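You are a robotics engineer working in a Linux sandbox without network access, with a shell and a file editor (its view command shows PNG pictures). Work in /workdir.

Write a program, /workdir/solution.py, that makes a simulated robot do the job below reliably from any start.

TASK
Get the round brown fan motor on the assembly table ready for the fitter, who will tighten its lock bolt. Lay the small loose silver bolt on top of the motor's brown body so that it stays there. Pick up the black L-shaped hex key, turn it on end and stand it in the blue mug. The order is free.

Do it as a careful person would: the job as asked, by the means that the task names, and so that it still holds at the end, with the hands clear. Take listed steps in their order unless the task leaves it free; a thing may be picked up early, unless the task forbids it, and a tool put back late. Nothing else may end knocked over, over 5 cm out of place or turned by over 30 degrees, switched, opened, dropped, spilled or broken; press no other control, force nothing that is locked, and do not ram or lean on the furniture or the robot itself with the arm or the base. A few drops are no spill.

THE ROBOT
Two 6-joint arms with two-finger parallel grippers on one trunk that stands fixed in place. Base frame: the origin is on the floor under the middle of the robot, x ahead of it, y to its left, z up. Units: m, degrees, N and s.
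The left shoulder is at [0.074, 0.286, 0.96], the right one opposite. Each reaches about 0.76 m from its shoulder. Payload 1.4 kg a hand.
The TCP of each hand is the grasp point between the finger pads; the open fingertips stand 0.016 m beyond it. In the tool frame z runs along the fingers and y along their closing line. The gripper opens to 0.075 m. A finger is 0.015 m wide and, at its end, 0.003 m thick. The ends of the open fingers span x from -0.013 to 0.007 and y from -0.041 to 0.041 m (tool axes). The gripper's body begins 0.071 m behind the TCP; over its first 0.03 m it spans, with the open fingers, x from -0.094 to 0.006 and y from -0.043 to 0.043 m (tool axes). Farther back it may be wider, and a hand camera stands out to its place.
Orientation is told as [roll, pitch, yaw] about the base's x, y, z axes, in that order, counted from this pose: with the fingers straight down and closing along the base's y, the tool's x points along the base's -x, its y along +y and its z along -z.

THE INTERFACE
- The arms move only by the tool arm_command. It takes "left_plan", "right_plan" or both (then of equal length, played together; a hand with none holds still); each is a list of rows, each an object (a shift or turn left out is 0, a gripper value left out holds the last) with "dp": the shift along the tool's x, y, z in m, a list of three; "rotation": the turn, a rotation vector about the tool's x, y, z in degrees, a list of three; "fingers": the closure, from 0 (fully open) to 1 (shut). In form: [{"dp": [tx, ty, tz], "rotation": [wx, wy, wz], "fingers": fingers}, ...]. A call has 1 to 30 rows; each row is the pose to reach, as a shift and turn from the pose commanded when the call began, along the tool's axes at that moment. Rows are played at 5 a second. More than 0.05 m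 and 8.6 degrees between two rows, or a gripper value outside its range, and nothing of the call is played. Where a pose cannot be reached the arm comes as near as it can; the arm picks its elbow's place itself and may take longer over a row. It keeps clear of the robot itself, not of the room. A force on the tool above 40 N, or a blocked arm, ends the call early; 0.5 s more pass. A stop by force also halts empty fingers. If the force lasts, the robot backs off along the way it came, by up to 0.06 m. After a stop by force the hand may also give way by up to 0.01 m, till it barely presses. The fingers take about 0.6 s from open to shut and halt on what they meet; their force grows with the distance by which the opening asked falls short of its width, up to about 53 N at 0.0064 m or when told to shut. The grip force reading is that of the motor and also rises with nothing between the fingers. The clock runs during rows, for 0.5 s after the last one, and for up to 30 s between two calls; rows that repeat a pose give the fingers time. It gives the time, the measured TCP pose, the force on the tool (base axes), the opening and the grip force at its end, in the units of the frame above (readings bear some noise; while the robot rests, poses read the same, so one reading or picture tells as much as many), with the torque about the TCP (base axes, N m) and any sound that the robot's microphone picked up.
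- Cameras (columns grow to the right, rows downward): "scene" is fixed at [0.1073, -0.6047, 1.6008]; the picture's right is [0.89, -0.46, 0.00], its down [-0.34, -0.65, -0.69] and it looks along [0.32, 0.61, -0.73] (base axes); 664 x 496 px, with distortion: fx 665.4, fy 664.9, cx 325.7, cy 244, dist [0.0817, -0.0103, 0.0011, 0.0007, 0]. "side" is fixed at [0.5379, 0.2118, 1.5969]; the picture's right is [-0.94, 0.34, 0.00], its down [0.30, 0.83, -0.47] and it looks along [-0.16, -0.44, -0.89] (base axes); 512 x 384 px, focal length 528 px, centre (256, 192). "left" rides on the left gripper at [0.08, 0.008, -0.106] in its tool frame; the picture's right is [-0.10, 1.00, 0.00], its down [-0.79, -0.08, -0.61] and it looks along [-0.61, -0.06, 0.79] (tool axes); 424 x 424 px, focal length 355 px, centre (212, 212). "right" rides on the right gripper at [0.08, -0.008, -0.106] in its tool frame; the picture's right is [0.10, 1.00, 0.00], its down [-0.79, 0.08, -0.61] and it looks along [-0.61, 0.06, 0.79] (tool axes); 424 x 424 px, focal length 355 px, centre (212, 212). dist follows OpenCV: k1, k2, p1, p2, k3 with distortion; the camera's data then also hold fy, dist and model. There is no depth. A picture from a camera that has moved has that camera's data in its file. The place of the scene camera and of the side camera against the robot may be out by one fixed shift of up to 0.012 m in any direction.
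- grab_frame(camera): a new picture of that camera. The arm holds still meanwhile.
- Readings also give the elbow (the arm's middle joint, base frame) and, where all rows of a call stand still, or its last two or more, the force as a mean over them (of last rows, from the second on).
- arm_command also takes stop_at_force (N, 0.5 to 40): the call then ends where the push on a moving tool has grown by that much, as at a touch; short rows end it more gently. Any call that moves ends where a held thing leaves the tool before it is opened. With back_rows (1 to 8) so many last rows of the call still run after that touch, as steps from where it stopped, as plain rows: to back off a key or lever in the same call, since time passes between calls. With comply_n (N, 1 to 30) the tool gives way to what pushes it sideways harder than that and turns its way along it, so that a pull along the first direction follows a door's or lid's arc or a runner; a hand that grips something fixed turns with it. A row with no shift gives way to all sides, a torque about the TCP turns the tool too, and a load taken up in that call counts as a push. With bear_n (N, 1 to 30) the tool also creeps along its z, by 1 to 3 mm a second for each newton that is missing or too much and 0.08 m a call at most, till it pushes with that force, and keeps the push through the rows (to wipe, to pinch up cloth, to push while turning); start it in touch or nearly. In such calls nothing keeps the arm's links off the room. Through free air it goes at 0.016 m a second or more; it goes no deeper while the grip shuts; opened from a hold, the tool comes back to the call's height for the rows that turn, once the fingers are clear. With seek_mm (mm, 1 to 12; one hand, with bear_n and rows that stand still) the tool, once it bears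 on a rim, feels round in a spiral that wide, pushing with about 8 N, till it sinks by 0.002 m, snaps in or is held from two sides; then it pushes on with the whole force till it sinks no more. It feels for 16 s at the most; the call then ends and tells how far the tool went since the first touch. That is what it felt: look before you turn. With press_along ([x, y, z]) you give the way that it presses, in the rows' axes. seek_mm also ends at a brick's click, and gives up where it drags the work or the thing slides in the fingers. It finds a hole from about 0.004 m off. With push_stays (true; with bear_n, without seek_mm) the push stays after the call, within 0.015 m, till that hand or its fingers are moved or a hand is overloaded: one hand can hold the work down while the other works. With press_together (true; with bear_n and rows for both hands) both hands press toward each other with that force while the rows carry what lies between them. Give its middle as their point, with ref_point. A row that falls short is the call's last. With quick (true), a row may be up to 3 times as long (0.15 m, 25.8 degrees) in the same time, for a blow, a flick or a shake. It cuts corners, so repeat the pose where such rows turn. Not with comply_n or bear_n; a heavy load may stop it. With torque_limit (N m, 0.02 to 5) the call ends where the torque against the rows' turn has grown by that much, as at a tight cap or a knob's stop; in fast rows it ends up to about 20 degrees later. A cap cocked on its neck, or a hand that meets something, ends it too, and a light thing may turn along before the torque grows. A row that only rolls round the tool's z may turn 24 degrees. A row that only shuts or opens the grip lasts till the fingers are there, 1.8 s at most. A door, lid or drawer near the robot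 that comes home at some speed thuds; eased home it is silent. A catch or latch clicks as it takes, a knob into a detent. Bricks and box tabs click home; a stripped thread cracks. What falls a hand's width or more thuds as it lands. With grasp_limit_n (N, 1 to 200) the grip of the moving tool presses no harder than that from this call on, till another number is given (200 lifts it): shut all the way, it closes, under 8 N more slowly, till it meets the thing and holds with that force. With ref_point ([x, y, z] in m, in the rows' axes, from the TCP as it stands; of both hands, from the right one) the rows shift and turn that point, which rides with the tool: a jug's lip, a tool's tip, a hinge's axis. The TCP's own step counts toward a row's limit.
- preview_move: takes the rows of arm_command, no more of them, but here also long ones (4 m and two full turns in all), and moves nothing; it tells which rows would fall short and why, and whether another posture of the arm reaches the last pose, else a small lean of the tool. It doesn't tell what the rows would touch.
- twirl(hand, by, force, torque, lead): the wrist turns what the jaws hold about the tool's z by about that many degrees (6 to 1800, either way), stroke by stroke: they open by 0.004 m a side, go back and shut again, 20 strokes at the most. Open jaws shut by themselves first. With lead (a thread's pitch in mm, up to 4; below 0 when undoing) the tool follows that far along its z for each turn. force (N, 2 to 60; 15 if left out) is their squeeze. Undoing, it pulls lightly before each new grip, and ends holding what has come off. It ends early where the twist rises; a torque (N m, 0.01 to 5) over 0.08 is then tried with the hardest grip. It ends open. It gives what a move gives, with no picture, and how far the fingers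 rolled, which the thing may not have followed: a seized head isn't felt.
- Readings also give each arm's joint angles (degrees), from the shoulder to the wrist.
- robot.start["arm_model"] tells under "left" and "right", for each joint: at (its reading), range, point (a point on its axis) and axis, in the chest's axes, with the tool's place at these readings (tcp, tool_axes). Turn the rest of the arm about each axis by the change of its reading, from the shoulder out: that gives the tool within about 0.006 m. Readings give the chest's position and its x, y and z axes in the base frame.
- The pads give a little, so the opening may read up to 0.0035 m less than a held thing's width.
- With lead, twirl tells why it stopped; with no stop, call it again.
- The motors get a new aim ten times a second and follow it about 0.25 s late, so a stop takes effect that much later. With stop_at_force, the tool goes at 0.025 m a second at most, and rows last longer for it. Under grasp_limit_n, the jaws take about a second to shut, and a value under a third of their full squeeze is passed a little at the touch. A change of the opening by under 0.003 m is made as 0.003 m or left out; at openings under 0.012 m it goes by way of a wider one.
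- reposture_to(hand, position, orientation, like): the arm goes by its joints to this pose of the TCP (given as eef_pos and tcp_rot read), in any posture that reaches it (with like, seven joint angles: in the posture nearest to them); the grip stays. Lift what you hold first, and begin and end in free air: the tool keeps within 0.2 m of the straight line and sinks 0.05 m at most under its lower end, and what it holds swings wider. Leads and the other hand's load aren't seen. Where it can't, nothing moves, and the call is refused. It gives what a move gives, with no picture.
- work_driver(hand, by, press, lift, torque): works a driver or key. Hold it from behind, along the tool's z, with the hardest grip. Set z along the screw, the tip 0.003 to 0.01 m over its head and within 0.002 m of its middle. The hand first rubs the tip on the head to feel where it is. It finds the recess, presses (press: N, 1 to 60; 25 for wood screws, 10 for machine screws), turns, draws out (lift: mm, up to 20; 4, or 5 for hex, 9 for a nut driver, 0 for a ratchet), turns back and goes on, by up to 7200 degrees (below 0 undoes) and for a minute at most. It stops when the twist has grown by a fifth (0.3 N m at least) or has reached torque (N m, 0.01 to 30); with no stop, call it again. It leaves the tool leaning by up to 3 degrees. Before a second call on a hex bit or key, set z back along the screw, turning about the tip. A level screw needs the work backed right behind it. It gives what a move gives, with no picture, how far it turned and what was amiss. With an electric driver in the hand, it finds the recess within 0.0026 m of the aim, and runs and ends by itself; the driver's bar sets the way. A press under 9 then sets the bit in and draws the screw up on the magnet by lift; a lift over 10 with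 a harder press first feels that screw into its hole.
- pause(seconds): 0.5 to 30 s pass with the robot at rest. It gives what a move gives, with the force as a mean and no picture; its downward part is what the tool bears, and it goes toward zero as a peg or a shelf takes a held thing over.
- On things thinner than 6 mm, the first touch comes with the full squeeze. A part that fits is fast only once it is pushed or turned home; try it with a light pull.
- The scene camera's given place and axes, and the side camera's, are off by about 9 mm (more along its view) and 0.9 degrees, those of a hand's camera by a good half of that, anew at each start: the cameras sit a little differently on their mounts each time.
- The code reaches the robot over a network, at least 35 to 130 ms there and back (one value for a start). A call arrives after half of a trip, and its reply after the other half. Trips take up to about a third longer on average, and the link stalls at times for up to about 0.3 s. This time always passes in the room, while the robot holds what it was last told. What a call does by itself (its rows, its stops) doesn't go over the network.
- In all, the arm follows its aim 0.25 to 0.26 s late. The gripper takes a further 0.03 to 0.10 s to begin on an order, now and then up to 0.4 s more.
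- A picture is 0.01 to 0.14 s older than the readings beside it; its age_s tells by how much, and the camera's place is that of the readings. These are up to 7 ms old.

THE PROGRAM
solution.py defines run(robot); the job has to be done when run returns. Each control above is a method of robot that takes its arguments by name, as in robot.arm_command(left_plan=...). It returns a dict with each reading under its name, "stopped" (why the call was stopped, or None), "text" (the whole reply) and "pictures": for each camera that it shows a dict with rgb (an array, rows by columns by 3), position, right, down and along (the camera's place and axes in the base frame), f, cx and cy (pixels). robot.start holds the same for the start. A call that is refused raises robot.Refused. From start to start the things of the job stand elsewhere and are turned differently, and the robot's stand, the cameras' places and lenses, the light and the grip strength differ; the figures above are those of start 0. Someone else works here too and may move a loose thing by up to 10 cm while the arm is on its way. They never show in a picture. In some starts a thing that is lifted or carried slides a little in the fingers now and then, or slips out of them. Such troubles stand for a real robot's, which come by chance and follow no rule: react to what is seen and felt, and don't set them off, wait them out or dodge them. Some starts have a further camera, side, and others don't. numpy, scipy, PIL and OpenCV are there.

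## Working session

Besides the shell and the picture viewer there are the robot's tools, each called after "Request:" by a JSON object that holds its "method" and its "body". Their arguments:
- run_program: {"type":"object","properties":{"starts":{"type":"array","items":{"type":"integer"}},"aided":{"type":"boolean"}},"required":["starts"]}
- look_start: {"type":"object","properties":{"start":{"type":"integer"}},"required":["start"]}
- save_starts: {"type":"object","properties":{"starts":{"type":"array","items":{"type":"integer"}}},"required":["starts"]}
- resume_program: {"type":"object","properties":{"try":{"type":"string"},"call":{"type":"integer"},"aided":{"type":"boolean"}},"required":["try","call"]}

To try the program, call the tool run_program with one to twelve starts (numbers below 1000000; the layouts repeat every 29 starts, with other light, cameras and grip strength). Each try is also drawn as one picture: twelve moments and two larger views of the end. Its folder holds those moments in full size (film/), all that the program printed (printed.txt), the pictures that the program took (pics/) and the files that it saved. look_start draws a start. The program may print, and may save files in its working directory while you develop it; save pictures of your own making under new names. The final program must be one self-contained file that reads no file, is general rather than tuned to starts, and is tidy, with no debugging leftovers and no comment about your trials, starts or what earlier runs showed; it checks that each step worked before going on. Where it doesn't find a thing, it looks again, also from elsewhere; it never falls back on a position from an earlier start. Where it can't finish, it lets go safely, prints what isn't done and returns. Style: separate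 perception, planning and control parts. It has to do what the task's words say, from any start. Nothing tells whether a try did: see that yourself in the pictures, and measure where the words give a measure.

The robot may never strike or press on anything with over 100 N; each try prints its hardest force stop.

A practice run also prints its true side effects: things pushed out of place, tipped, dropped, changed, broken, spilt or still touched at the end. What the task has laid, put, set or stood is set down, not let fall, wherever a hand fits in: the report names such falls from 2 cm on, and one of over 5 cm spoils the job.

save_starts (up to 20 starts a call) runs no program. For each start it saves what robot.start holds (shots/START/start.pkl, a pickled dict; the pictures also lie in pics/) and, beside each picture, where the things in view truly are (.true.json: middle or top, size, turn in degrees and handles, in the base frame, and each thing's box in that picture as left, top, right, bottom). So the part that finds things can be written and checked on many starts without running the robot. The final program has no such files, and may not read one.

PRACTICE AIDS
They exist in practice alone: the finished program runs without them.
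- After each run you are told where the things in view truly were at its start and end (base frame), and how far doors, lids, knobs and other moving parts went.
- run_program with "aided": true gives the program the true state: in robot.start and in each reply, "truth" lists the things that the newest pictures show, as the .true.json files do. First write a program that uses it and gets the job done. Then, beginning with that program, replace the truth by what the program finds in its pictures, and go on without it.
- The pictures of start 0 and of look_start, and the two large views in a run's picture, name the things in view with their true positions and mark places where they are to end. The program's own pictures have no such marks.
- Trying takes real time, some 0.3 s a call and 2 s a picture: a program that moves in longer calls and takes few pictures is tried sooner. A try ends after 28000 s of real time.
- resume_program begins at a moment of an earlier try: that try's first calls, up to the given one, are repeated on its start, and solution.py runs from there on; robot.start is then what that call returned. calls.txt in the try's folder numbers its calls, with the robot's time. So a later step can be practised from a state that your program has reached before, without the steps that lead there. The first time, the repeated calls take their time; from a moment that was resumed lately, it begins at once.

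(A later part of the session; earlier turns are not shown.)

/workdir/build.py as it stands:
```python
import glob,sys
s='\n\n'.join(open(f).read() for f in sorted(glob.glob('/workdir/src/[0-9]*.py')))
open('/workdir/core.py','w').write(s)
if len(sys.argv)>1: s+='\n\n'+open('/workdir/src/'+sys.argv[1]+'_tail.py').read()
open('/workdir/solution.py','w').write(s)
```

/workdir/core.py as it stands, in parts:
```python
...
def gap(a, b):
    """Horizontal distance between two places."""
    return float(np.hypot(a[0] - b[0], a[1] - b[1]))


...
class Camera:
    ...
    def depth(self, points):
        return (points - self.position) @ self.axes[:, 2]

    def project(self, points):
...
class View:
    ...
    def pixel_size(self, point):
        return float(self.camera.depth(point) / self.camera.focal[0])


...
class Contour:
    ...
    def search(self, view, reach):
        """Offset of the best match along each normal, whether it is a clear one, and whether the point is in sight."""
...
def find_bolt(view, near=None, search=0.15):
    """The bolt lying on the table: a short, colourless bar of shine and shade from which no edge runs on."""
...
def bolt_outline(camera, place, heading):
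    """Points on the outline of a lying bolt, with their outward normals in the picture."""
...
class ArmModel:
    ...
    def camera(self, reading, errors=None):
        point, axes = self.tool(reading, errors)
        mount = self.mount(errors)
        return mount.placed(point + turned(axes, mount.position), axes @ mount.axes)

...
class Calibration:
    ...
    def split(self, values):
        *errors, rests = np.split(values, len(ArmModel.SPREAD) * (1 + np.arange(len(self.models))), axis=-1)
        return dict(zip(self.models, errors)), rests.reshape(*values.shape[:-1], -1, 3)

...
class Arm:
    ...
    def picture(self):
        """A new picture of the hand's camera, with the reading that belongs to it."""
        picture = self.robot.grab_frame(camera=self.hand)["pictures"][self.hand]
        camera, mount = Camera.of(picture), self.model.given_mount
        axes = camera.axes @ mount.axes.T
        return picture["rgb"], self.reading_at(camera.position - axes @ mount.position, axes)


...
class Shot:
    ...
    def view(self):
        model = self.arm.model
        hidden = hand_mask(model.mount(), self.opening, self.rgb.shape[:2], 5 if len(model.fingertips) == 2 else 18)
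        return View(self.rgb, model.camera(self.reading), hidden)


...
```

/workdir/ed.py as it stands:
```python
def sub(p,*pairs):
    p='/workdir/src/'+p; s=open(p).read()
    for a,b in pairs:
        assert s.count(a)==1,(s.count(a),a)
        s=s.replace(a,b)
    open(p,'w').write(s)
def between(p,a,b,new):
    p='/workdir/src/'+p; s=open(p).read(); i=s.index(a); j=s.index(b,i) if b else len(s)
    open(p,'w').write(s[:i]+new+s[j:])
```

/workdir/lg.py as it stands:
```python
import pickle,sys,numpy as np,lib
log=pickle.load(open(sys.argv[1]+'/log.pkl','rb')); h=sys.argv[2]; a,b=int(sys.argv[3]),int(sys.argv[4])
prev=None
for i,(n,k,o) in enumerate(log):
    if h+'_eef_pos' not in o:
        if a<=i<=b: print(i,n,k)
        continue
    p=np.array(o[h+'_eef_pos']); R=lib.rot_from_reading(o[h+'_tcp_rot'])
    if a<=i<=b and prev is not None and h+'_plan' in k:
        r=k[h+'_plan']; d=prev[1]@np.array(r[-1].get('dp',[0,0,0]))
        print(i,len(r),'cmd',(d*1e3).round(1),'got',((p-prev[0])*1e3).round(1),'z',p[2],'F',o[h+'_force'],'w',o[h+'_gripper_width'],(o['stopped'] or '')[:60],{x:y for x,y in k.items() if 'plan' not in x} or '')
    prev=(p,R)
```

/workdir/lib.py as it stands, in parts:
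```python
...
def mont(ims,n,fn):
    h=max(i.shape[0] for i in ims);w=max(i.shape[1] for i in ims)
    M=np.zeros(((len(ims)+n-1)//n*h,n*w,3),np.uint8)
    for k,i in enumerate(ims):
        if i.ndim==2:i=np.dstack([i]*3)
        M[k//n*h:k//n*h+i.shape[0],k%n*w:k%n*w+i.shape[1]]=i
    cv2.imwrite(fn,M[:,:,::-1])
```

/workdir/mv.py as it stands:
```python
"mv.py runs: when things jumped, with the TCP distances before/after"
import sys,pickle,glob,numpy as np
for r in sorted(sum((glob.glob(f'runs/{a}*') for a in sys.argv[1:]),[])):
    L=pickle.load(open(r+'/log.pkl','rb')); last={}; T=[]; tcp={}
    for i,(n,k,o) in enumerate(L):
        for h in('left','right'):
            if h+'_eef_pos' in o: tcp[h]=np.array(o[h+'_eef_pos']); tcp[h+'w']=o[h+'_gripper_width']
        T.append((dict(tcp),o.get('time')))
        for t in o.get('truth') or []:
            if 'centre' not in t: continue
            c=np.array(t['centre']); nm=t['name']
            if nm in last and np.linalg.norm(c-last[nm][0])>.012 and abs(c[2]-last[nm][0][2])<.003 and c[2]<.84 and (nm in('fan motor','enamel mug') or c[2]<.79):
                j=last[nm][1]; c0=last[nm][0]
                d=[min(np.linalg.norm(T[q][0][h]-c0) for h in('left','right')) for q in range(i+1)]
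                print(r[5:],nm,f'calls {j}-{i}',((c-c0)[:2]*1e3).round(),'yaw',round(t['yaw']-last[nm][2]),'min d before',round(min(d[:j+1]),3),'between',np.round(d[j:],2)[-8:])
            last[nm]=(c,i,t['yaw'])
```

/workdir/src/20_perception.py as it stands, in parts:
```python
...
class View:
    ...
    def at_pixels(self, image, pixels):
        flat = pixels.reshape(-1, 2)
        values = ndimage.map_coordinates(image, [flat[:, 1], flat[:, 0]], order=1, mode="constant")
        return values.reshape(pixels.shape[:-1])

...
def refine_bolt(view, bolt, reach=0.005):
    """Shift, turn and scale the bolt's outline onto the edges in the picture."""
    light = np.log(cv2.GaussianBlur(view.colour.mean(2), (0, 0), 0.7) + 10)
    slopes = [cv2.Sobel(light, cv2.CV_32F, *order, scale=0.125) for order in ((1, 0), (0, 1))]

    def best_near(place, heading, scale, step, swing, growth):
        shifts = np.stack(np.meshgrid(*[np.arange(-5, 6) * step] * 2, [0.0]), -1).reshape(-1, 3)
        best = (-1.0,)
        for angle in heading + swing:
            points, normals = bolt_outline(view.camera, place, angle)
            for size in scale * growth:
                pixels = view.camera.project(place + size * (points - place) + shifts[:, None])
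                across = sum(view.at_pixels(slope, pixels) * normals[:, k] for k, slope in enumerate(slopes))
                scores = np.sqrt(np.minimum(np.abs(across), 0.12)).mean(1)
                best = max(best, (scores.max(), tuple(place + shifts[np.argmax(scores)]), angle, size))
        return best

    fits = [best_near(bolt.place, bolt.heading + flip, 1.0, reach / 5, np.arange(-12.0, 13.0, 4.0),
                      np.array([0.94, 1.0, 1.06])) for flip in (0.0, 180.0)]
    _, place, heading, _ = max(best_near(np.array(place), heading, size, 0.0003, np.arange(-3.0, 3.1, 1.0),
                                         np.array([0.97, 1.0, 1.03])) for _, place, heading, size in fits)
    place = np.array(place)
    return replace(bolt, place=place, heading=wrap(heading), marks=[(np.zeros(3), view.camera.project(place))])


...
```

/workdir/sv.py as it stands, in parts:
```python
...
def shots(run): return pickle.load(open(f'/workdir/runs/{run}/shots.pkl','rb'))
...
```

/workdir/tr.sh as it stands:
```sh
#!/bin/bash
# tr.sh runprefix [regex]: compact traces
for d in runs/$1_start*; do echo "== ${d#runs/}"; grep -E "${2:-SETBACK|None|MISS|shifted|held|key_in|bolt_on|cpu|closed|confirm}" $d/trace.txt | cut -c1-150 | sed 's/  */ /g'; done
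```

```bash
cd /workdir && ./tr.sh 015 'SETBACK|None|MISS|laid|held|key_in|bolt_on|cpu|closed|confirm|feel'
```

```text
== 015_start148
26 confirm key [0.447 0.181 0.783] h-172 s1.00 err[10. 2. 1.] shift [0.8 0.6 0. ]
29 feel True miss [ 0.5 -0.3 -0.3] F [-1.9 -0.6 5. ] w 0.0259
30 closed left key 0.0043 rev 0 worth 0.74 (0.368 0.170 0.797 y8 l20)
36 feel True miss [ 0.7 0.7 -0.1] F [-0.7 0.5 5.1] w 0.0043
37 held [[0.346, 0.17, 0.783], 40.0, 0, [0.78, 0.785]]
40 laid on table key (0.338 0.138 0.797 y40 l20)
50 confirm key [0.4 0.192 0.783] h-140 s1.00 err[10. 4. 1.] shift [0.9 0.6 0. ]
53 feel True miss [ 1.1 0.2 -0.5] F [ 0.6 -0.4 5.1] w 0.0259
54 closed left key 0.0043 rev 0 worth 1.0 (0.337 0.140 0.796 y-140 l-8)
61 feel False miss [ 1.6 -1. 46.2] F [ 0.2 -0.2 2.2] w 0.0043
63 confirm mug [0.484 0.063 0.782] h0 s0.59 err[13. 2. 2.] shift [3. 1.1 0.9]
65 feel True miss [ 4.1 -0.7 -1.5] F [-1. -0.1 2.4] w 0.0043
66 held [[0.487, 0.052, 0.831], 151.0, 80, [0.784, 0.878]]
71 key_in_mug 1.0 [[0.492, 0.049, 0.83], 153.0, 73, [0.783, 0.876]]
83 confirm bolt [ 0.424 -0.3 0.784] h50 s1.00 err[9. 2. 0.] shift [-0.8 0.3 0. ]
86 feel True miss [ 1.3 -0.6 1.5] F [0.2 0.4 5.3] w 0.0599
87 closed right bolt 0.0351 rev 1 worth 0.79 (0.427 -0.302 0.796 y-40 l-4)
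94 confirm motor [ 0.444 -0.166 0.779] h0 s0.76 err[13. 1. -1.] shift [ 1.9 -2.8 -0.7]
97 feel True miss [ 8.4 3.2 -1.6] F [-0.4 0.5 3.9] w 0.0348
98 held [[0.416, -0.173, 0.842], 107.0, 34, [0.833, 0.851]]
103 bolt_on_motor 1.0 [[0.414, -0.172, 0.839], 105.0, 60, [0.83, 0.849]]
104 cpu 14
== 015_start158
33 confirm key [0.391 0.249 0.783] h30 s1.00 err[11. -0. 1.] shift [0.9 1.1 0. ]
36 feel True miss [ 1.8 0.1 -0.7] F [-0.1 0.7 4.2] w 0.0261
37 closed left key 0.0046 rev 1 worth 0.85 (0.422 0.267 0.797 y30 l20)
43 feel True miss [-0.2 -0.1 0.2] F [-0.3 0. 4.5] w 0.0046
44 held [[0.393, 0.191, 0.783], -120.0, 0, [0.78, 0.785]]
47 laid on table key (0.387 0.190 0.797 y60 l20)
57 confirm key [0.37 0.159 0.783] h60 s1.00 err[13. -0. 1.] shift [0.6 0.1 0. ]
60 feel True miss [0.8 0.1 0.4] F [ 0.5 -0.4 5.5] w 0.0264
61 closed left key 0.0048 rev 1 worth 0.45 (0.377 0.171 0.797 y-120 l-8)
68 feel False miss [ 0.8 -0.4 46.5] F [0.2 0.5 1.7] w 0.0048
70 confirm mug [0.561 0.197 0.781] h0 s0.48 err[19. -1. 1.] shift [ 7.2 -0.6 -0. ]
72 feel True miss [ 2.1 -2. -3.9] F [-2.7 0.3 4.1] w 0.0048
73 held [[0.562, 0.211, 0.831], 8.0, 80, [0.784, 0.878]]
78 key_in_mug 0.63 [[0.571, 0.213, 0.82], 44.0, 92, [0.769, 0.87]]
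80 key_in_mug 1.0 [[0.571, 0.213, 0.82], 44.0, 92, [0.769, 0.87]]
91 confirm bolt [ 0.522 -0.134 0.784] h-51 s1.00 err[ 5. -9. 0.] shift [0.9 0.9 0. ]
94 feel True miss [ 4. 1.9 -2.3] F [ 0.3 -0.1 4.1] w 0.0599
95 SETBACK the right hand closed to 0.0000 m
107 confirm bolt [ 0.518 -0.171 0.784] h-54 s0.55 err[-1. -8. 0.] shift [-0.3 0.4 0. ]
110 feel False miss [ 4.5 -0.5 -2.3] F [0.8 0.7 3.8] w 0.0599
110 SETBACK the fingers did not find the table at the bolt
122 confirm bolt [ 0.513 -0.174 0.784] h-54 s0.78 err[ -6. -11. 0.] shift [-3.7 -2.9 0. ]
125 feel True miss [ 3.8 1.3 -2.4] F [0.1 0.3 4.8] w 0.0599
126 closed right bolt 0.035 rev 1 worth 1.0 (0.515 -0.173 0.795 y36 l11)
127 MISS right (0.517 -0.175 0.855 y36 l11) (0.511 -0.176 0.833 y36 l9)
132 confirm motor [0.561 0.011 0.781] h0 s0.68 err[ 1. -9. 1.] shift [-1.3 1.6 -1.2]
135 feel True miss [ 7.1 5. -1.7] F [1.5 0. 3.4] w 0.035
136 held [[0.548, 0.012, 0.841], -56.0, 40, [0.832, 0.851]]
138 MISS right (0.533 -0.005 0.904 y32 l32) (0.529 -0.007 0.881 y32 l30)
141 bolt_on_motor 0.98 [[0.549, 0.012, 0.839], -57.0, 60, [0.83, 0.849]]
142 cpu 27
== 015_start159
29 confirm key [0.365 0.206 0.783] h5 s1.00 err[-5. -1. 1.] shift [-0.8 -1.1 0. ]
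32 feel True miss [-0.4 -0.7 -1. ] F [-0.3 0.5 4.8] w 0.0262
33 closed left key 0.0048 rev 1 worth 0.9 (0.382 0.208 0.796 y5 l10)
39 feel True miss [ 1.2 -1.3 -0.3] F [0.5 0.9 5.2] w 0.0048
40 held [[0.356, 0.142, 0.783], 120.0, 0, [0.78, 0.785]]
43 laid on table key (0.349 0.175 0.797 y-60 l10)
52 SETBACK the key is no longer where it was
52 confirm key None shift None
71 confirm key [0.436 0.203 0.783] h-54 s1.00 err[-2. 5. 1.] shift [0.8 2.3 0. ]
74 feel True miss [ 2.8 -0.6 -0.2] F [-1.7 -0.8 6. ] w 0.0259
75 closed left key 0.0042 rev 1 worth 0.53 (0.417 0.190 0.797 y36 l31)
81 feel True miss [ 5. -1.5 -0.8] F [-2. -0.1 5.5] w 0.0042
82 held [[0.412, 0.144, 0.783], 80.0, 1, [0.78, 0.786]]
85 laid on table key (0.405 0.194 0.797 y-10 l30)
95 confirm key [0.431 0.187 0.783] h-100 s1.00 err[-4. 1. 1.] shift [-0.4 0.5 0. ]
98 feel True miss [-0.5 0.5 1.3] F [-0.1 1.2 4.3] w 0.0266
99 closed left key 0.0042 rev 0 worth 0.94 (0.417 0.105 0.797 y-100 l-8)
106 feel False miss [ 1.2 1.5 46.5] F [0.1 0. 2.2] w 0.0042
108 confirm mug [0.558 0.156 0.782] h0 s0.36 err[-6. 9. 2.] shift [-2.3 3.6 0.6]
110 feel True miss [ 2.7 -2.2 -1.1] F [-2.6 -0.7 2.9] w 0.0042
111 held [[0.573, 0.144, 0.831], 176.0, 81, [0.783, 0.878]]
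116 key_in_mug 1.0 [[0.583, 0.143, 0.828], 177.0, 68, [0.783, 0.874]]
127 confirm bolt [ 0.394 -0.227 0.784] h168 s1.00 err[7. 6. 0.] shift [ 0. -0.7 0. ]
130 feel True miss [0.2 0.1 0.3] F [1.2 1.8 3.1] w 0.0602
131 closed right bolt 0.0349 rev 1 worth 0.96 (0.394 -0.228 0.797 y78 l10)
137 confirm motor [ 0.536 -0.118 0.778] h0 s0.66 err[ 5. 9. -2.] shift [ 0.9 -0.4 0.2]
140 feel True miss [6.3 2.8 0.4] F [0.9 0.2 3.9] w 0.0349
141 held [[0.51, -0.132, 0.841], 108.0, 24, [0.832, 0.85]]
143 MISS right (0.500 -0.132 0.901 y21 l32) (0.492 -0.136 0.878 y21 l29)
146 bolt_on_motor 1.0 [[0.512, -0.131, 0.839], 110.0, 5, [0.832, 0.846]]
147 cpu 20
== 015_start165
25 SETBACK the key is no longer where it was
25 confirm key None shift None
37 SETBACK the key is no longer where it was
37 confirm key None shift None
49 SETBACK the key is no longer where it was
49 confirm key None shift None
61 SETBACK the key is no longer where it was
61 confirm key None shift None
75 confirm bolt [ 0.441 -0.218 0.784] h39 s1.00 err[-4. 4. 0.] shift [ 0.3 -0.3 0. ]
78 feel True miss [0.5 0. 5. ] F [ 0.5 -1.2 5.3] w 0.0601
79 closed right bolt 0.0353 rev 1 worth 1.0 (0.444 -0.217 0.798 y-52 l10)
85 confirm motor [ 0.532 -0.003 0.78 ] h0 s0.69 err[-4. 8. -0.] shift [ 0.3 -0.1 0.5]
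88 feel True miss [ 6.6 4.3 -1.4] F [1.7 0. 2.7] w 0.0351
89 held [[0.519, -0.02, 0.84], 118.0, 23, [0.831, 0.849]]
91 MISS right (0.503 -0.022 0.903 y32 l32) (0.499 -0.025 0.879 y32 l29)
94 bolt_on_motor 1.0 [[0.521, -0.018, 0.839], 121.0, 5, [0.832, 0.846]]
95 cpu 34
== 015_start166
28 confirm key [0.308 0.341 0.783] h-63 s1.00 err[-7. -0. 1.] shift [-0. -0.2 0. ]
31 feel True miss [ 1.3 -0.6 -0.4] F [0.7 0.3 5. ] w 0.0264
32 closed left key 0.0046 rev 1 worth 0.36 (0.325 0.308 0.797 y-63 l10)
39 feel True miss [ 0.8 -0.8 0.7] F [1.6 0.3 5.5] w 0.0046
40 held [[0.446, 0.026, 0.783], 120.0, 0, [0.78, 0.785]]
42 MISS left (0.453 0.040 0.859 y-60 l10) (0.445 0.043 0.835 y-60 l8)
43 laid on table key (0.448 0.039 0.797 y-60 l10)
55 confirm key [0.432 0.071 0.783] h-61 s1.00 err[-5. -1. 1.] shift [0.4 0.3 0. ]
58 feel True miss [ 4.8 2.4 -1.6] F [2.5 2.4 4.5] w 0.0255
59 closed right key 0.0043 rev 0 worth 0.98 (0.473 -0.002 0.796 y-61 l-8)
60 MISS right (0.477 -0.000 0.856 y-60 l-8) (0.473 -0.004 0.834 y-60 l-8)
68 feel False miss [ 0.5 1.6 50.1] F [ 0.3 -0.5 2.1] w 0.0043
70 confirm mug [0.439 0.184 0.781] h0 s0.55 err[-8. -6. 1.] shift [ 0. -2.3 -1.9]
72 feel True miss [ 1.9 2.7 -2.4] F [-2.1 -1.6 2. ] w 0.0043
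73 held [[0.458, 0.203, 0.831], -126.0, 79, [0.783, 0.878]]
78 key_in_mug 1.0 [[0.461, 0.208, 0.829], -126.0, 71, [0.783, 0.875]]
87 confirm bolt [ 0.374 -0.224 0.784] h-9 s1.00 err[-13. -1. 0.] shift [-1.5 0.5 0. ]
90 feel True miss [ 0.4 0.2 -1.1] F [-0.4 -1.7 4.8] w 0.0594
91 closed right bolt 0.0351 rev 1 worth 0.66 (0.373 -0.225 0.795 y-99 l0)
98 confirm motor [ 0.316 -0.127 0.78 ] h0 s0.64 err[-14. -3. 0.] shift [ 0. -2.3 -1.3]
101 feel True miss [3.8 2.6 0.4] F [-0.7 0. 6.9] w 0.0351
102 held [[0.313, -0.134, 0.843], 123.0, 29, [0.834, 0.852]]
107 bolt_on_motor 1.0 [[0.315, -0.131, 0.839], 125.0, 5, [0.832, 0.846]]
108 cpu 14
== 015_start167
25 SETBACK the key is no longer where it was
25 confirm key None shift None
37 SETBACK the key is no longer where it was
37 confirm key None shift None
49 SETBACK the key is no longer where it was
49 confirm key None shift None
61 SETBACK the key is no longer where it was
61 confirm key None shift None
74 confirm bolt [ 0.503 -0.194 0.784] h123 s1.00 err[4. 4. 0.] shift [0.3 0. 0. ]
77 feel True miss [-0.4 -0.5 -1.6] F [-1.9 0.9 4.2] w 0.0598
78 closed right bolt 0.0352 rev 1 worth 0.87 (0.500 -0.195 0.797 y33 l20)
85 confirm motor [ 0.551 -0.043 0.78 ] h0 s0.68 err[-2. 9. 0.] shift [-1.7 0.2 -1. ]
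88 feel True miss [ 6.7 5.2 -2.1] F [1. 0.5 5. ] w 0.0347
89 held [[0.534, -0.06, 0.84], 114.0, 13, [0.832, 0.848]]
91 MISS right (0.517 -0.060 0.902 y27 l32) (0.512 -0.062 0.879 y27 l29)
94 bolt_on_motor 1.0 [[0.536, -0.059, 0.839], 116.0, 5, [0.832, 0.846]]
95 cpu 25
== 015_start170
29 confirm key [0.579 0.124 0.783] h-122 s1.00 err[-4. 8. 1.] shift [0.3 1. 0. ]
32 feel True miss [1.9 2. 3.2] F [-0.4 -0.4 3.9] w 0.0267
33 MISS right (0.529 0.044 0.841 y58 l40) (0.525 0.044 0.815 y58 l38)
34 confirm key [0.575 0.116 0.783] h-123 s1.00 err[-7. 0. 1.] shift [0.7 0.6 0. ]
37 feel True miss [5.5 3.8 1.1] F [-2.5 -0.7 1.8] w 0.0267
38 MISS right (0.529 0.043 0.841 y57 l40) (0.524 0.041 0.819 y57 l39)
39 confirm key [0.576 0.119 0.783] h-122 s1.00 err[-6. 3. 1.] shift [2.4 4.9 0. ]
42 feel True miss [ 2.2 2.1 -0.9] F [-2.7 -2.8 5.7] w 0.0267
43 closed right key 0.0043 rev 0 worth 0.6 (0.533 0.050 0.795 y58 l41)
44 MISS right (0.534 0.051 0.856 y58 l41) (0.529 0.047 0.829 y58 l39)
49 feel True miss [ 4.3 4. -0.1] F [-1.6 -0.6 4.9] w 0.0043
50 held [[0.496, 0.095, 0.783], 60.0, 1, [0.78, 0.786]]
52 MISS right (0.486 0.059 0.856 y59 l41) (0.477 0.055 0.827 y60 l38)
53 laid on table key (0.478 0.057 0.796 y60 l40)
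64 confirm key [0.519 0.131 0.783] h-119 s1.00 err[-12. 5. 1.] shift [-0.4 1.2 0. ]
67 feel True miss [-0.3 0.1 -0.2] F [ 0.1 -1.2 4.1] w 0.0264
68 closed left key 0.0043 rev 0 worth 0.88 (0.478 0.058 0.796 y-119 l-8)
69 MISS left (0.478 0.058 0.856 y-119 l-8) (0.473 0.063 0.831 y-119 l-9)
76 feel True miss [ 1.2 -0.9 64.7] F [-0.1 -1.1 2.1] w 0.0043
76 SETBACK the key met something at the mug's mouth
77 MISS left (0.658 0.120 0.980 y-8 l71) (0.657 0.120 0.956 y-8 l70)
84 feel True miss [ 1.5 0.7 65.7] F [-0.2 -0.7 2.2] w 0.0043
84 SETBACK the key met something at the mug's mouth
85 MISS left (0.657 0.121 0.980 y-8 l72) (0.658 0.121 0.957 y-8 l70)
91 feel True miss [-1.5 -1. -1.6] F [1.3 0.2 3.6] w 0.0043
92 held [[0.425, 0.124, 0.783], -160.0, 1, [0.78, 0.786]]
95 laid on table key (0.449 0.159 0.796 y20 l-8)
104 confirm key [0.365 0.128 0.783] h20 s1.00 err[-13. 5. 1.] shift [-2.2 0.1 0. ]
107 feel True miss [ 1.6 -0.4 -2.1] F [-0.9 0.3 3.9] w 0.0264
108 closed left key 0.0043 rev 0 worth 0.89 (0.444 0.157 0.795 y21 l-8)
116 feel False miss [ 0.8 -0.1 56.7] F [ 1.4 -1.3 1.9] w 0.0043
118 confirm mug [0.656 0.112 0.782] h0 s0.61 err[-8. 9. 2.] shift [ 0.4 3.8 -0.5]
120 feel True miss [ 3.3 -0.2 -5. ] F [-4.3 1.2 3.8] w 0.0043
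121 held [[0.681, 0.097, 0.831], 172.0, 79, [0.783, 0.878]]
123 MISS left (0.623 0.130 0.902 y-8 l72) (0.622 0.132 0.877 y-8 l69)
126 key_in_mug 1.0 [[0.686, 0.101, 0.83], -174.0, 73, [0.783, 0.877]]
137 confirm bolt [ 0.376 -0.229 0.784] h9 s0.98 err[-7. 3. 0.] shift [-0.2 1.9 0. ]
140 feel True miss [ 0.2 -0.3 -1.5] F [-1.3 0.2 4.6] w 0.0597
141 closed right bolt 0.035 rev 1 worth 0.96 (0.376 -0.229 0.796 y-81 l10)
147 confirm motor [ 0.653 -0.131 0.778] h0 s0.72 err[-8. 2. -2.] shift [0. 0.1 0.1]
150 feel True miss [9. 2.6 0.1] F [-6.7 -1.3 3. ] w 0.035
151 held [[0.646, -0.138, 0.843], 104.0, 28, [0.835, 0.851]]
153 MISS right (0.618 -0.140 0.901 y16 l38) (0.612 -0.142 0.871 y16 l34)
156 bolt_on_motor 1.0 [[0.647, -0.136, 0.839], 108.0, 5, [0.832, 0.846]]
157 cpu 23
== 015_start171
25 confirm key [0.509 0.186 0.783] h-95 s1.00 err[-1. -2. 1.] shift [-0.2 -0.6 0. ]
28 feel True miss [ 2. -0.2 3.2] F [ 4.6 -3.2 4.8] w 0.0266
29 closed left key 0.0042 rev 0 worth 0.58 (0.503 0.104 0.797 y-94 l-4)
37 feel False miss [ 0.5 -0.6 47.4] F [0.3 0.1 1.2] w 0.0042
39 confirm mug [0.661 0.236 0.781] h0 s0.61 err[-0. -4. 1.] shift [ 0.1 -3. -0.7]
41 feel True miss [ 2. -1.7 0.6] F [-5. 1.6 3.1] w 0.0042
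42 held [[0.672, 0.239, 0.83], -136.0, 76, [0.783, 0.877]]
47 key_in_mug 0.36 [[0.673, 0.249, 0.828], -123.0, 66, [0.782, 0.874]]
49 key_in_mug 1.0 [[0.673, 0.249, 0.828], -123.0, 66, [0.782, 0.874]]
60 confirm bolt [ 0.558 -0.271 0.784] h57 s0.91 err[-2. -5. 0.] shift [-3.9 -3.4 0. ]
63 feel True miss [ 3.8 0.2 -5.2] F [ 3. -0.4 1.3] w 0.0598
64 closed right bolt 0.0353 rev 1 worth 0.91 (0.558 -0.273 0.796 y-32 l12)
70 confirm motor [ 0.617 -0.028 0.782] h0 s0.62 err[-3. -6. 2.] shift [ 1.3 -1.3 -2. ]
73 feel True miss [ 4.1 2.6 -1.5] F [5.1 2.3 4.7] w 0.0353
74 held [[0.598, -0.031, 0.841], -55.0, 24, [0.832, 0.849]]
79 bolt_on_motor 1.0 [[0.6, -0.03, 0.839], -58.0, 5, [0.832, 0.846]]
80 cpu 14
```

```bash
cd /workdir && python3 sv.py 5 0.7 '^key(25|52|22|24|50)$|^bolt(91|107|122)$' 015_start165 015_start167 015_start159 015_start158 && python3 mv.py 015 | cut -c1-170; python3 lg.py runs/015_start170 left 73 77; python3 lg.py runs/015_start158 right 105 111
```

```text
015_start158 hex key calls 23-24 [13. 49.] yaw 2 min d before 0.148 between [0.15 0.08]
015_start158 hex key calls 25-26 [ 8. 28.] yaw 2 min d before 0.098 between [0.1  0.07]
015_start158 mounting bolt calls 94-95 [  2. -38.] yaw -4 min d before 0.019 between [0.02 0.02]
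015_start159 hex key calls 50-51 [18.  2.] yaw 1 min d before 0.032 between [0.08 0.06]
015_start159 hex key calls 51-52 [53.  7.] yaw 2 min d before 0.035 between [0.06 0.06]
015_start159 hex key calls 52-53 [24.  2.] yaw 2 min d before 0.069 between [0.07 0.07]
015_start165 hex key calls 23-24 [ 16. -49.] yaw 3 min d before 0.078 between [0.08 0.06]
015_start166 fan motor calls 45-46 [-23. -67.] yaw 1 min d before 0.136 between [0.52 0.22]
73 6 cmd [64.9 18.3 45. ] got [63.7 16.8 28.4] z 0.9859 F [5.7, -3.4, -1.0] w 0.0043  
74 1 cmd [1.3 1.4 1.6] got [1.8 0.7 2.9] z 0.9888 F [0.9, -1.6, 1.0] w 0.0043  
75 1 cmd [ -0.4   0.7 -11.3] got [-0.4  0.5 -3.9] z 0.9849 F [3.7, -1.5, 0.9] w 0.0043  
76 14 cmd [0. 0. 0.] got [  0.4  -0.5 -32.1] z 0.9528 F [-0.1, -1.1, 2.1] w 0.0043  {'bear_n': 2, 'press_along': [0.9593139745400577, 0.02509854528229423, 0.28122368548340737]}
77 3 cmd [ 0.4 -0.  42.4] got [-0.1  0.5 18.2] z 0.971 F [0.6, 0.1, -3.4] w 0.0043  
105 2 cmd [0. 0. 0.] got [ 1.5 -0.7  0.4] z 0.8334 F [-1.0, -0.2, 0.8] w 0.06  
106 1 cmd [-10.3  -6.1   2.5] got [-15.2  -6.6 -12.1] z 0.8213 F [3.3, 0.3, -2.3] w 0.06  
107 grab_frame {'camera': 'right'}
108 1 cmd [4.8 0.9 1.6] got [7.6 2.7 7.5] z 0.8288 F [8.7, 2.1, -0.1] w 0.06  
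109 2 cmd [ -2.7  -1.8 -15.9] got [ 1.7 -0.6 -4. ] z 0.8248 F [-6.7, -1.8, 1.1] w 0.06  
110 10 cmd [0. 0. 0.] got [  0.   -1.4 -25.9] z 0.7989 F [0.8, 0.7, 3.8] w 0.0599  {'bear_n': 2, 'press_along': [0.2283508701106557, 0.003398424575146178, 0.9735729714973158]}
111 2 cmd [0. 0. 0.] got [-2.2  2.7  1.3] z 0.8002 F [0.3, 0.2, 0.4] w 0.0749  
```

View /workdir/view/a.png

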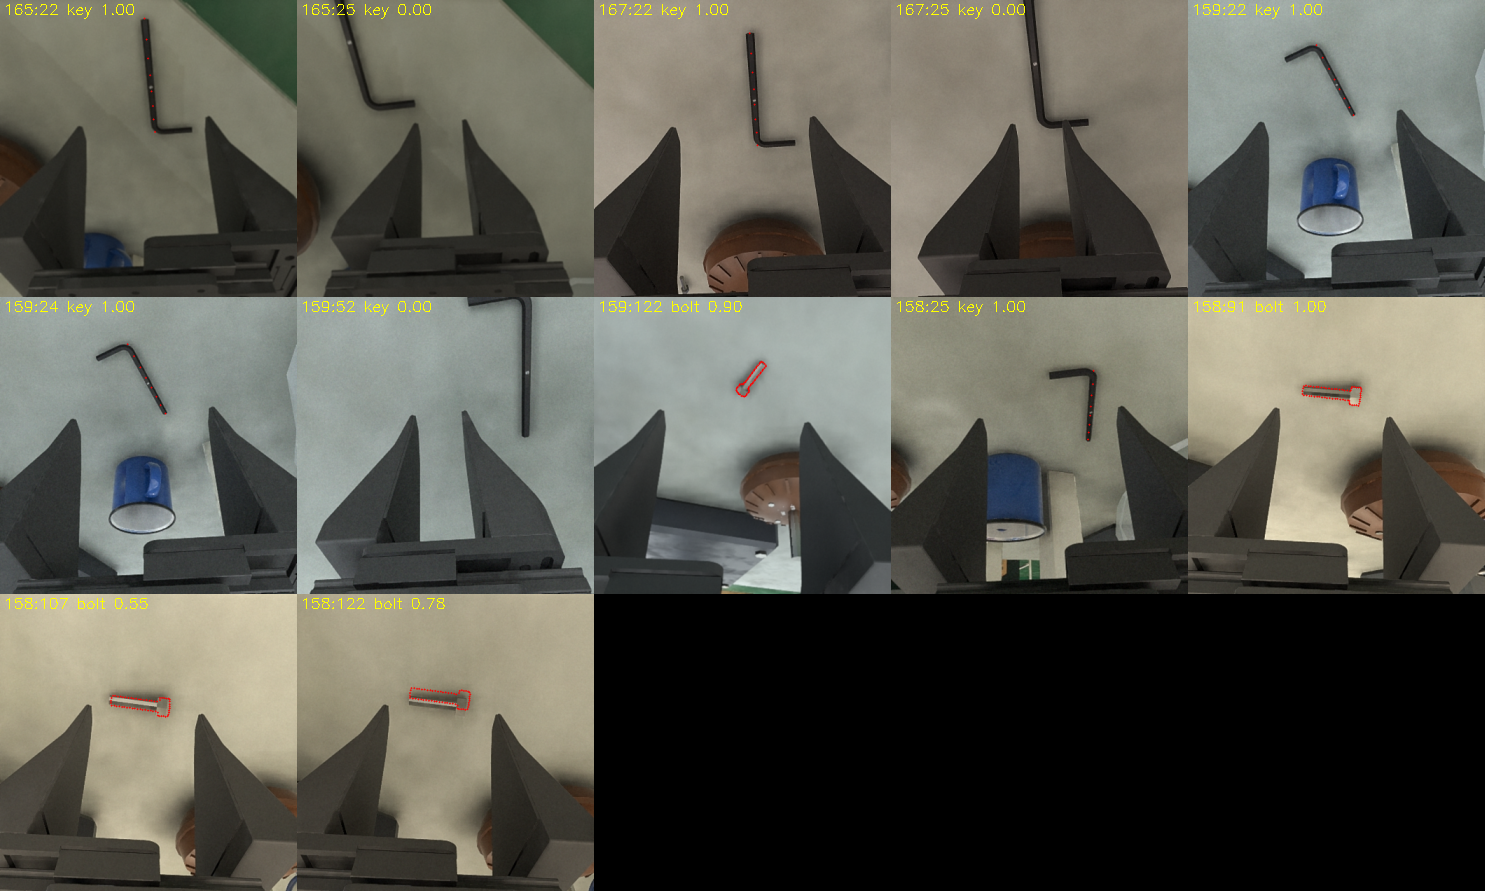

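```bash
cd /workdir && cat > miss.py <<'E'
import sys,re,glob,numpy as np
for r in sorted(sum((glob.glob(f'runs/{a}*') for a in sys.argv[1:]),[])):
    L=open(r+'/trace.txt').read().split('\n'); out=[]
    for a,b in zip(L,L[1:]):
        if ' lower ' in a and ' feel ' in b and 'True' in b:
            f=lambda s:np.array(re.search(r'miss \[(.*?)\]',s)[1].split(),float); p=np.array(re.search(r'\((\S+) (\S+) (\S+) y(\S+) l(\S+)\)',a).groups(),float)
            w=float(b.split()[-1]); out.append(f"{'B' if w>.05 else 'k' if w>.02 and w<.03 else 'b' if w>.03 else 'K'} l{p[4]:.0f} {f(a).round().astype(int)}>{f(b).round().astype(int)}")
    print(r[14:],re.sub(r'\[ +','[',re.sub(' +',' ',' | '.join(out))))
E
python3 miss.py 015
```

```text
148 k l20 [-1 0 11]>[0 0 0] | K l20 [0 0 11]>[1 1 0] | k l-8 [0 1 10]>[1 0 0] | K l70 [-4 3 4]>[4 -1 -2] | B l-5 [1 0 12]>[1 -1 2] | b l30 [5 2 14]>[8 3 -2]
158 k l20 [2 0 13]>[2 0 -1] | K l20 [-1 0 11]>[0 0 0] | k l-8 [0 0 11]>[1 0 0] | K l70 [-5 0 5]>[2 -2 -4] | B l20 [3 2 22]>[4 2 -2] | B l10 [4 1 20]>[4 1 -2] | b l30 [2 1 13]>[7 5 -2]
159 k l10 [-2 0 11]>[0 -1 -1] | K l10 [1 -1 13]>[1 -1 0] | k l30 [3 -1 19]>[3 -1 0] | K l30 [0 0 12]>[5 -2 -1] | k l-8 [0 1 11]>[0 0 1] | K l70 [-5 -1 5]>[3 -2 -1] | B l10 [-1 0 12]>[0 0 0] | b l30 [1 2 13]>[6 3 0]
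165 B l10 [1 0 11]>[0 0 5] | b l30 [5 3 16]>[7 4 -1]
166 k l10 [1 0 12]>[1 -1 0] | K l10 [-1 0 10]>[1 -1 1] | k l-8 [3 2 12]>[5 2 -2] | K l70 [-3 -4 0]>[2 3 -2] | B l0 [-1 0 10]>[0 0 -1] | b l28 [0 0 10]>[4 3 0]
167 B l20 [0 0 13]>[0 0 -2] | b l30 [5 2 17]>[7 5 -2]
170 k l40 [2 2 22]>[2 2 3] | k l40 [3 2 20]>[6 4 1] | k l40 [2 2 21]>[2 2 -1] | K l40 [-2 -1 8]>[4 4 0] | k l-8 [-1 0 10]>[0 0 0] | K l70 [1 0 97]>[1 -1 65] | K l70 [2 0 97]>[2 1 66] | K l-8 [-1 0 10]>[-2 -1 -2] | k l-8 [1 0 11]>[2 0 -2] | K l70 [-4 2 1]>[3 0 -5] | B l10 [1 0 13]>[0 0 -2] | b l35 [4 1 15]>[9 3 0]
171 k l-4 [1 0 14]>[2 0 3] | K l71 [-4 -1 6]>[2 -2 1] | B l10 [2 0 16]>[4 0 -5] | b l35 [3 2 18]>[4 3 -2]
```

```bash
cd /workdir && cat > zb.py <<'E'
"zb.py runs: zoom on bolt fits (refit with the current code; red new, blue as run)"
import sys,glob,sv,lib
from core import *
ims=[]; MAXD=float(sys.argv[1])
for r in sorted(sum((glob.glob(f'runs/{a}*') for a in sys.argv[2:]),[])):
    for d in sv.shots(r[5:]):
        if d['name']!='bolt' or not d['found']: continue
        v=sv.view(d); p,h,_=d['found']
        if v.camera.depth(p)>MAXD or ('truth' in d and 'bolt' in d['truth'] and gap(p,d['truth']['bolt'][0])>.04): continue
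        t=find_bolt(v,p,.05); c=v.camera.project(p); S=int(.055/v.pixel_size(p)); k=170/S
        M=np.array([[k,0,85-k*c[0]],[0,k,85-k*c[1]]]); im=cv2.warpAffine(d['rgb'],M,(170,170),flags=cv2.INTER_CUBIC)
        if t:
            for u in v.camera.project(bolt_outline(v.camera,t.place,t.heading)[0])[::2]: cv2.circle(im,tuple(np.rint(M@np.r_[u,1]).astype(int)),1,(255,0,0),-1)
        cv2.putText(im,f"{r.split('start')[1]}:{d['i']} {t.score if t else 0:.2f} {gap(t.place,p)*1e3 if t else 0:.0f}",(2,12),0,.4,(0,0,0),1); ims.append(im)
lib.mont(ims[:40],10,'view/a.png'); print(len(ims))
E
python3 zb.py .19 015 009 010
```

```text
34
```

View /workdir/view/a.png

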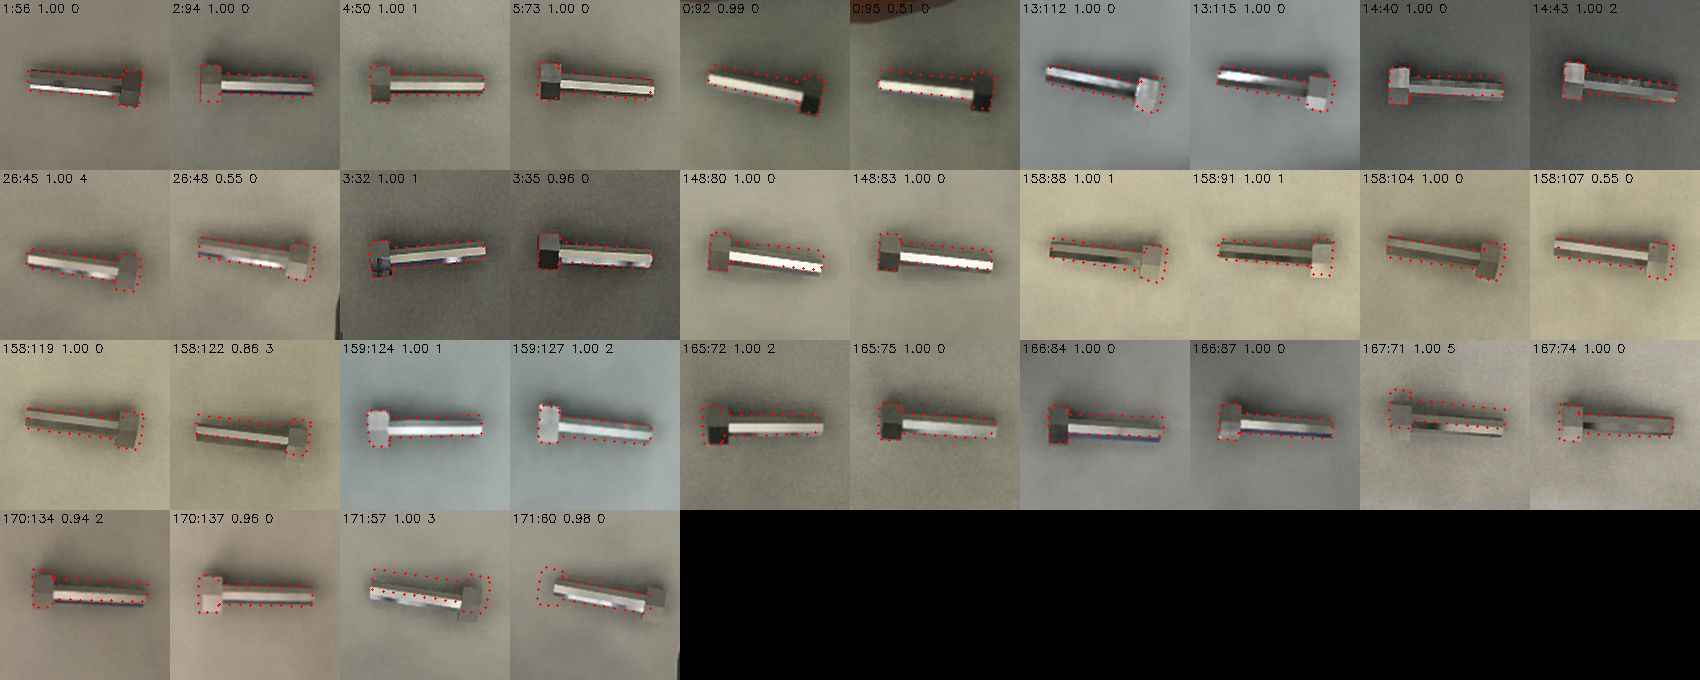

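```bash
cd /workdir && cat > e.py <<'E'
from ed import *
sub('20_perception.py',('''    """Shift, turn and scale the bolt's outline onto the edges in the picture."""
    light = np.log(cv2.GaussianBlur(view.colour.mean(2), (0, 0), 0.7) + 10)
    slopes = [cv2.Sobel(light, cv2.CV_32F, *order, scale=0.125) for order in ((1, 0), (0, 1))]
''','''    """Shift, turn and scale the bolt's outline onto the outermost sharp edges; its shadow has only soft ones."""
    light = np.log(cv2.GaussianBlur(view.colour.mean(2), (0, 0), 0.8) + 10)
    slopes = [cv2.Sobel(light, cv2.CV_32F, *order, scale=0.125) for order in ((1, 0), (0, 1))]
    slopes = [slope - cv2.GaussianBlur(slope, (0, 0), 2.0) for slope in slopes]
    beyond = max(0.002 / view.pixel_size(bolt.place), 4.0)

    def sharpness(pixels, normals):
        across = sum(view.at_pixels(slope, pixels) * normals[:, k] for k, slope in enumerate(slopes))
        return np.tanh(np.abs(across) / 0.025).mean(1)
'''),
('''                across = sum(view.at_pixels(slope, pixels) * normals[:, k] for k, slope in enumerate(slopes))
                scores = np.sqrt(np.minimum(np.abs(across), 0.12)).mean(1)
''','''                scores = sharpness(pixels, normals) - sharpness(pixels + beyond * normals, normals)
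'''))
E
python3 e.py && python3 build.py dev && time python3 zb.py .19 015 009 010
```

```text
34
real	0m6.836s
user	0m6.903s
sys	0m0.108s
```

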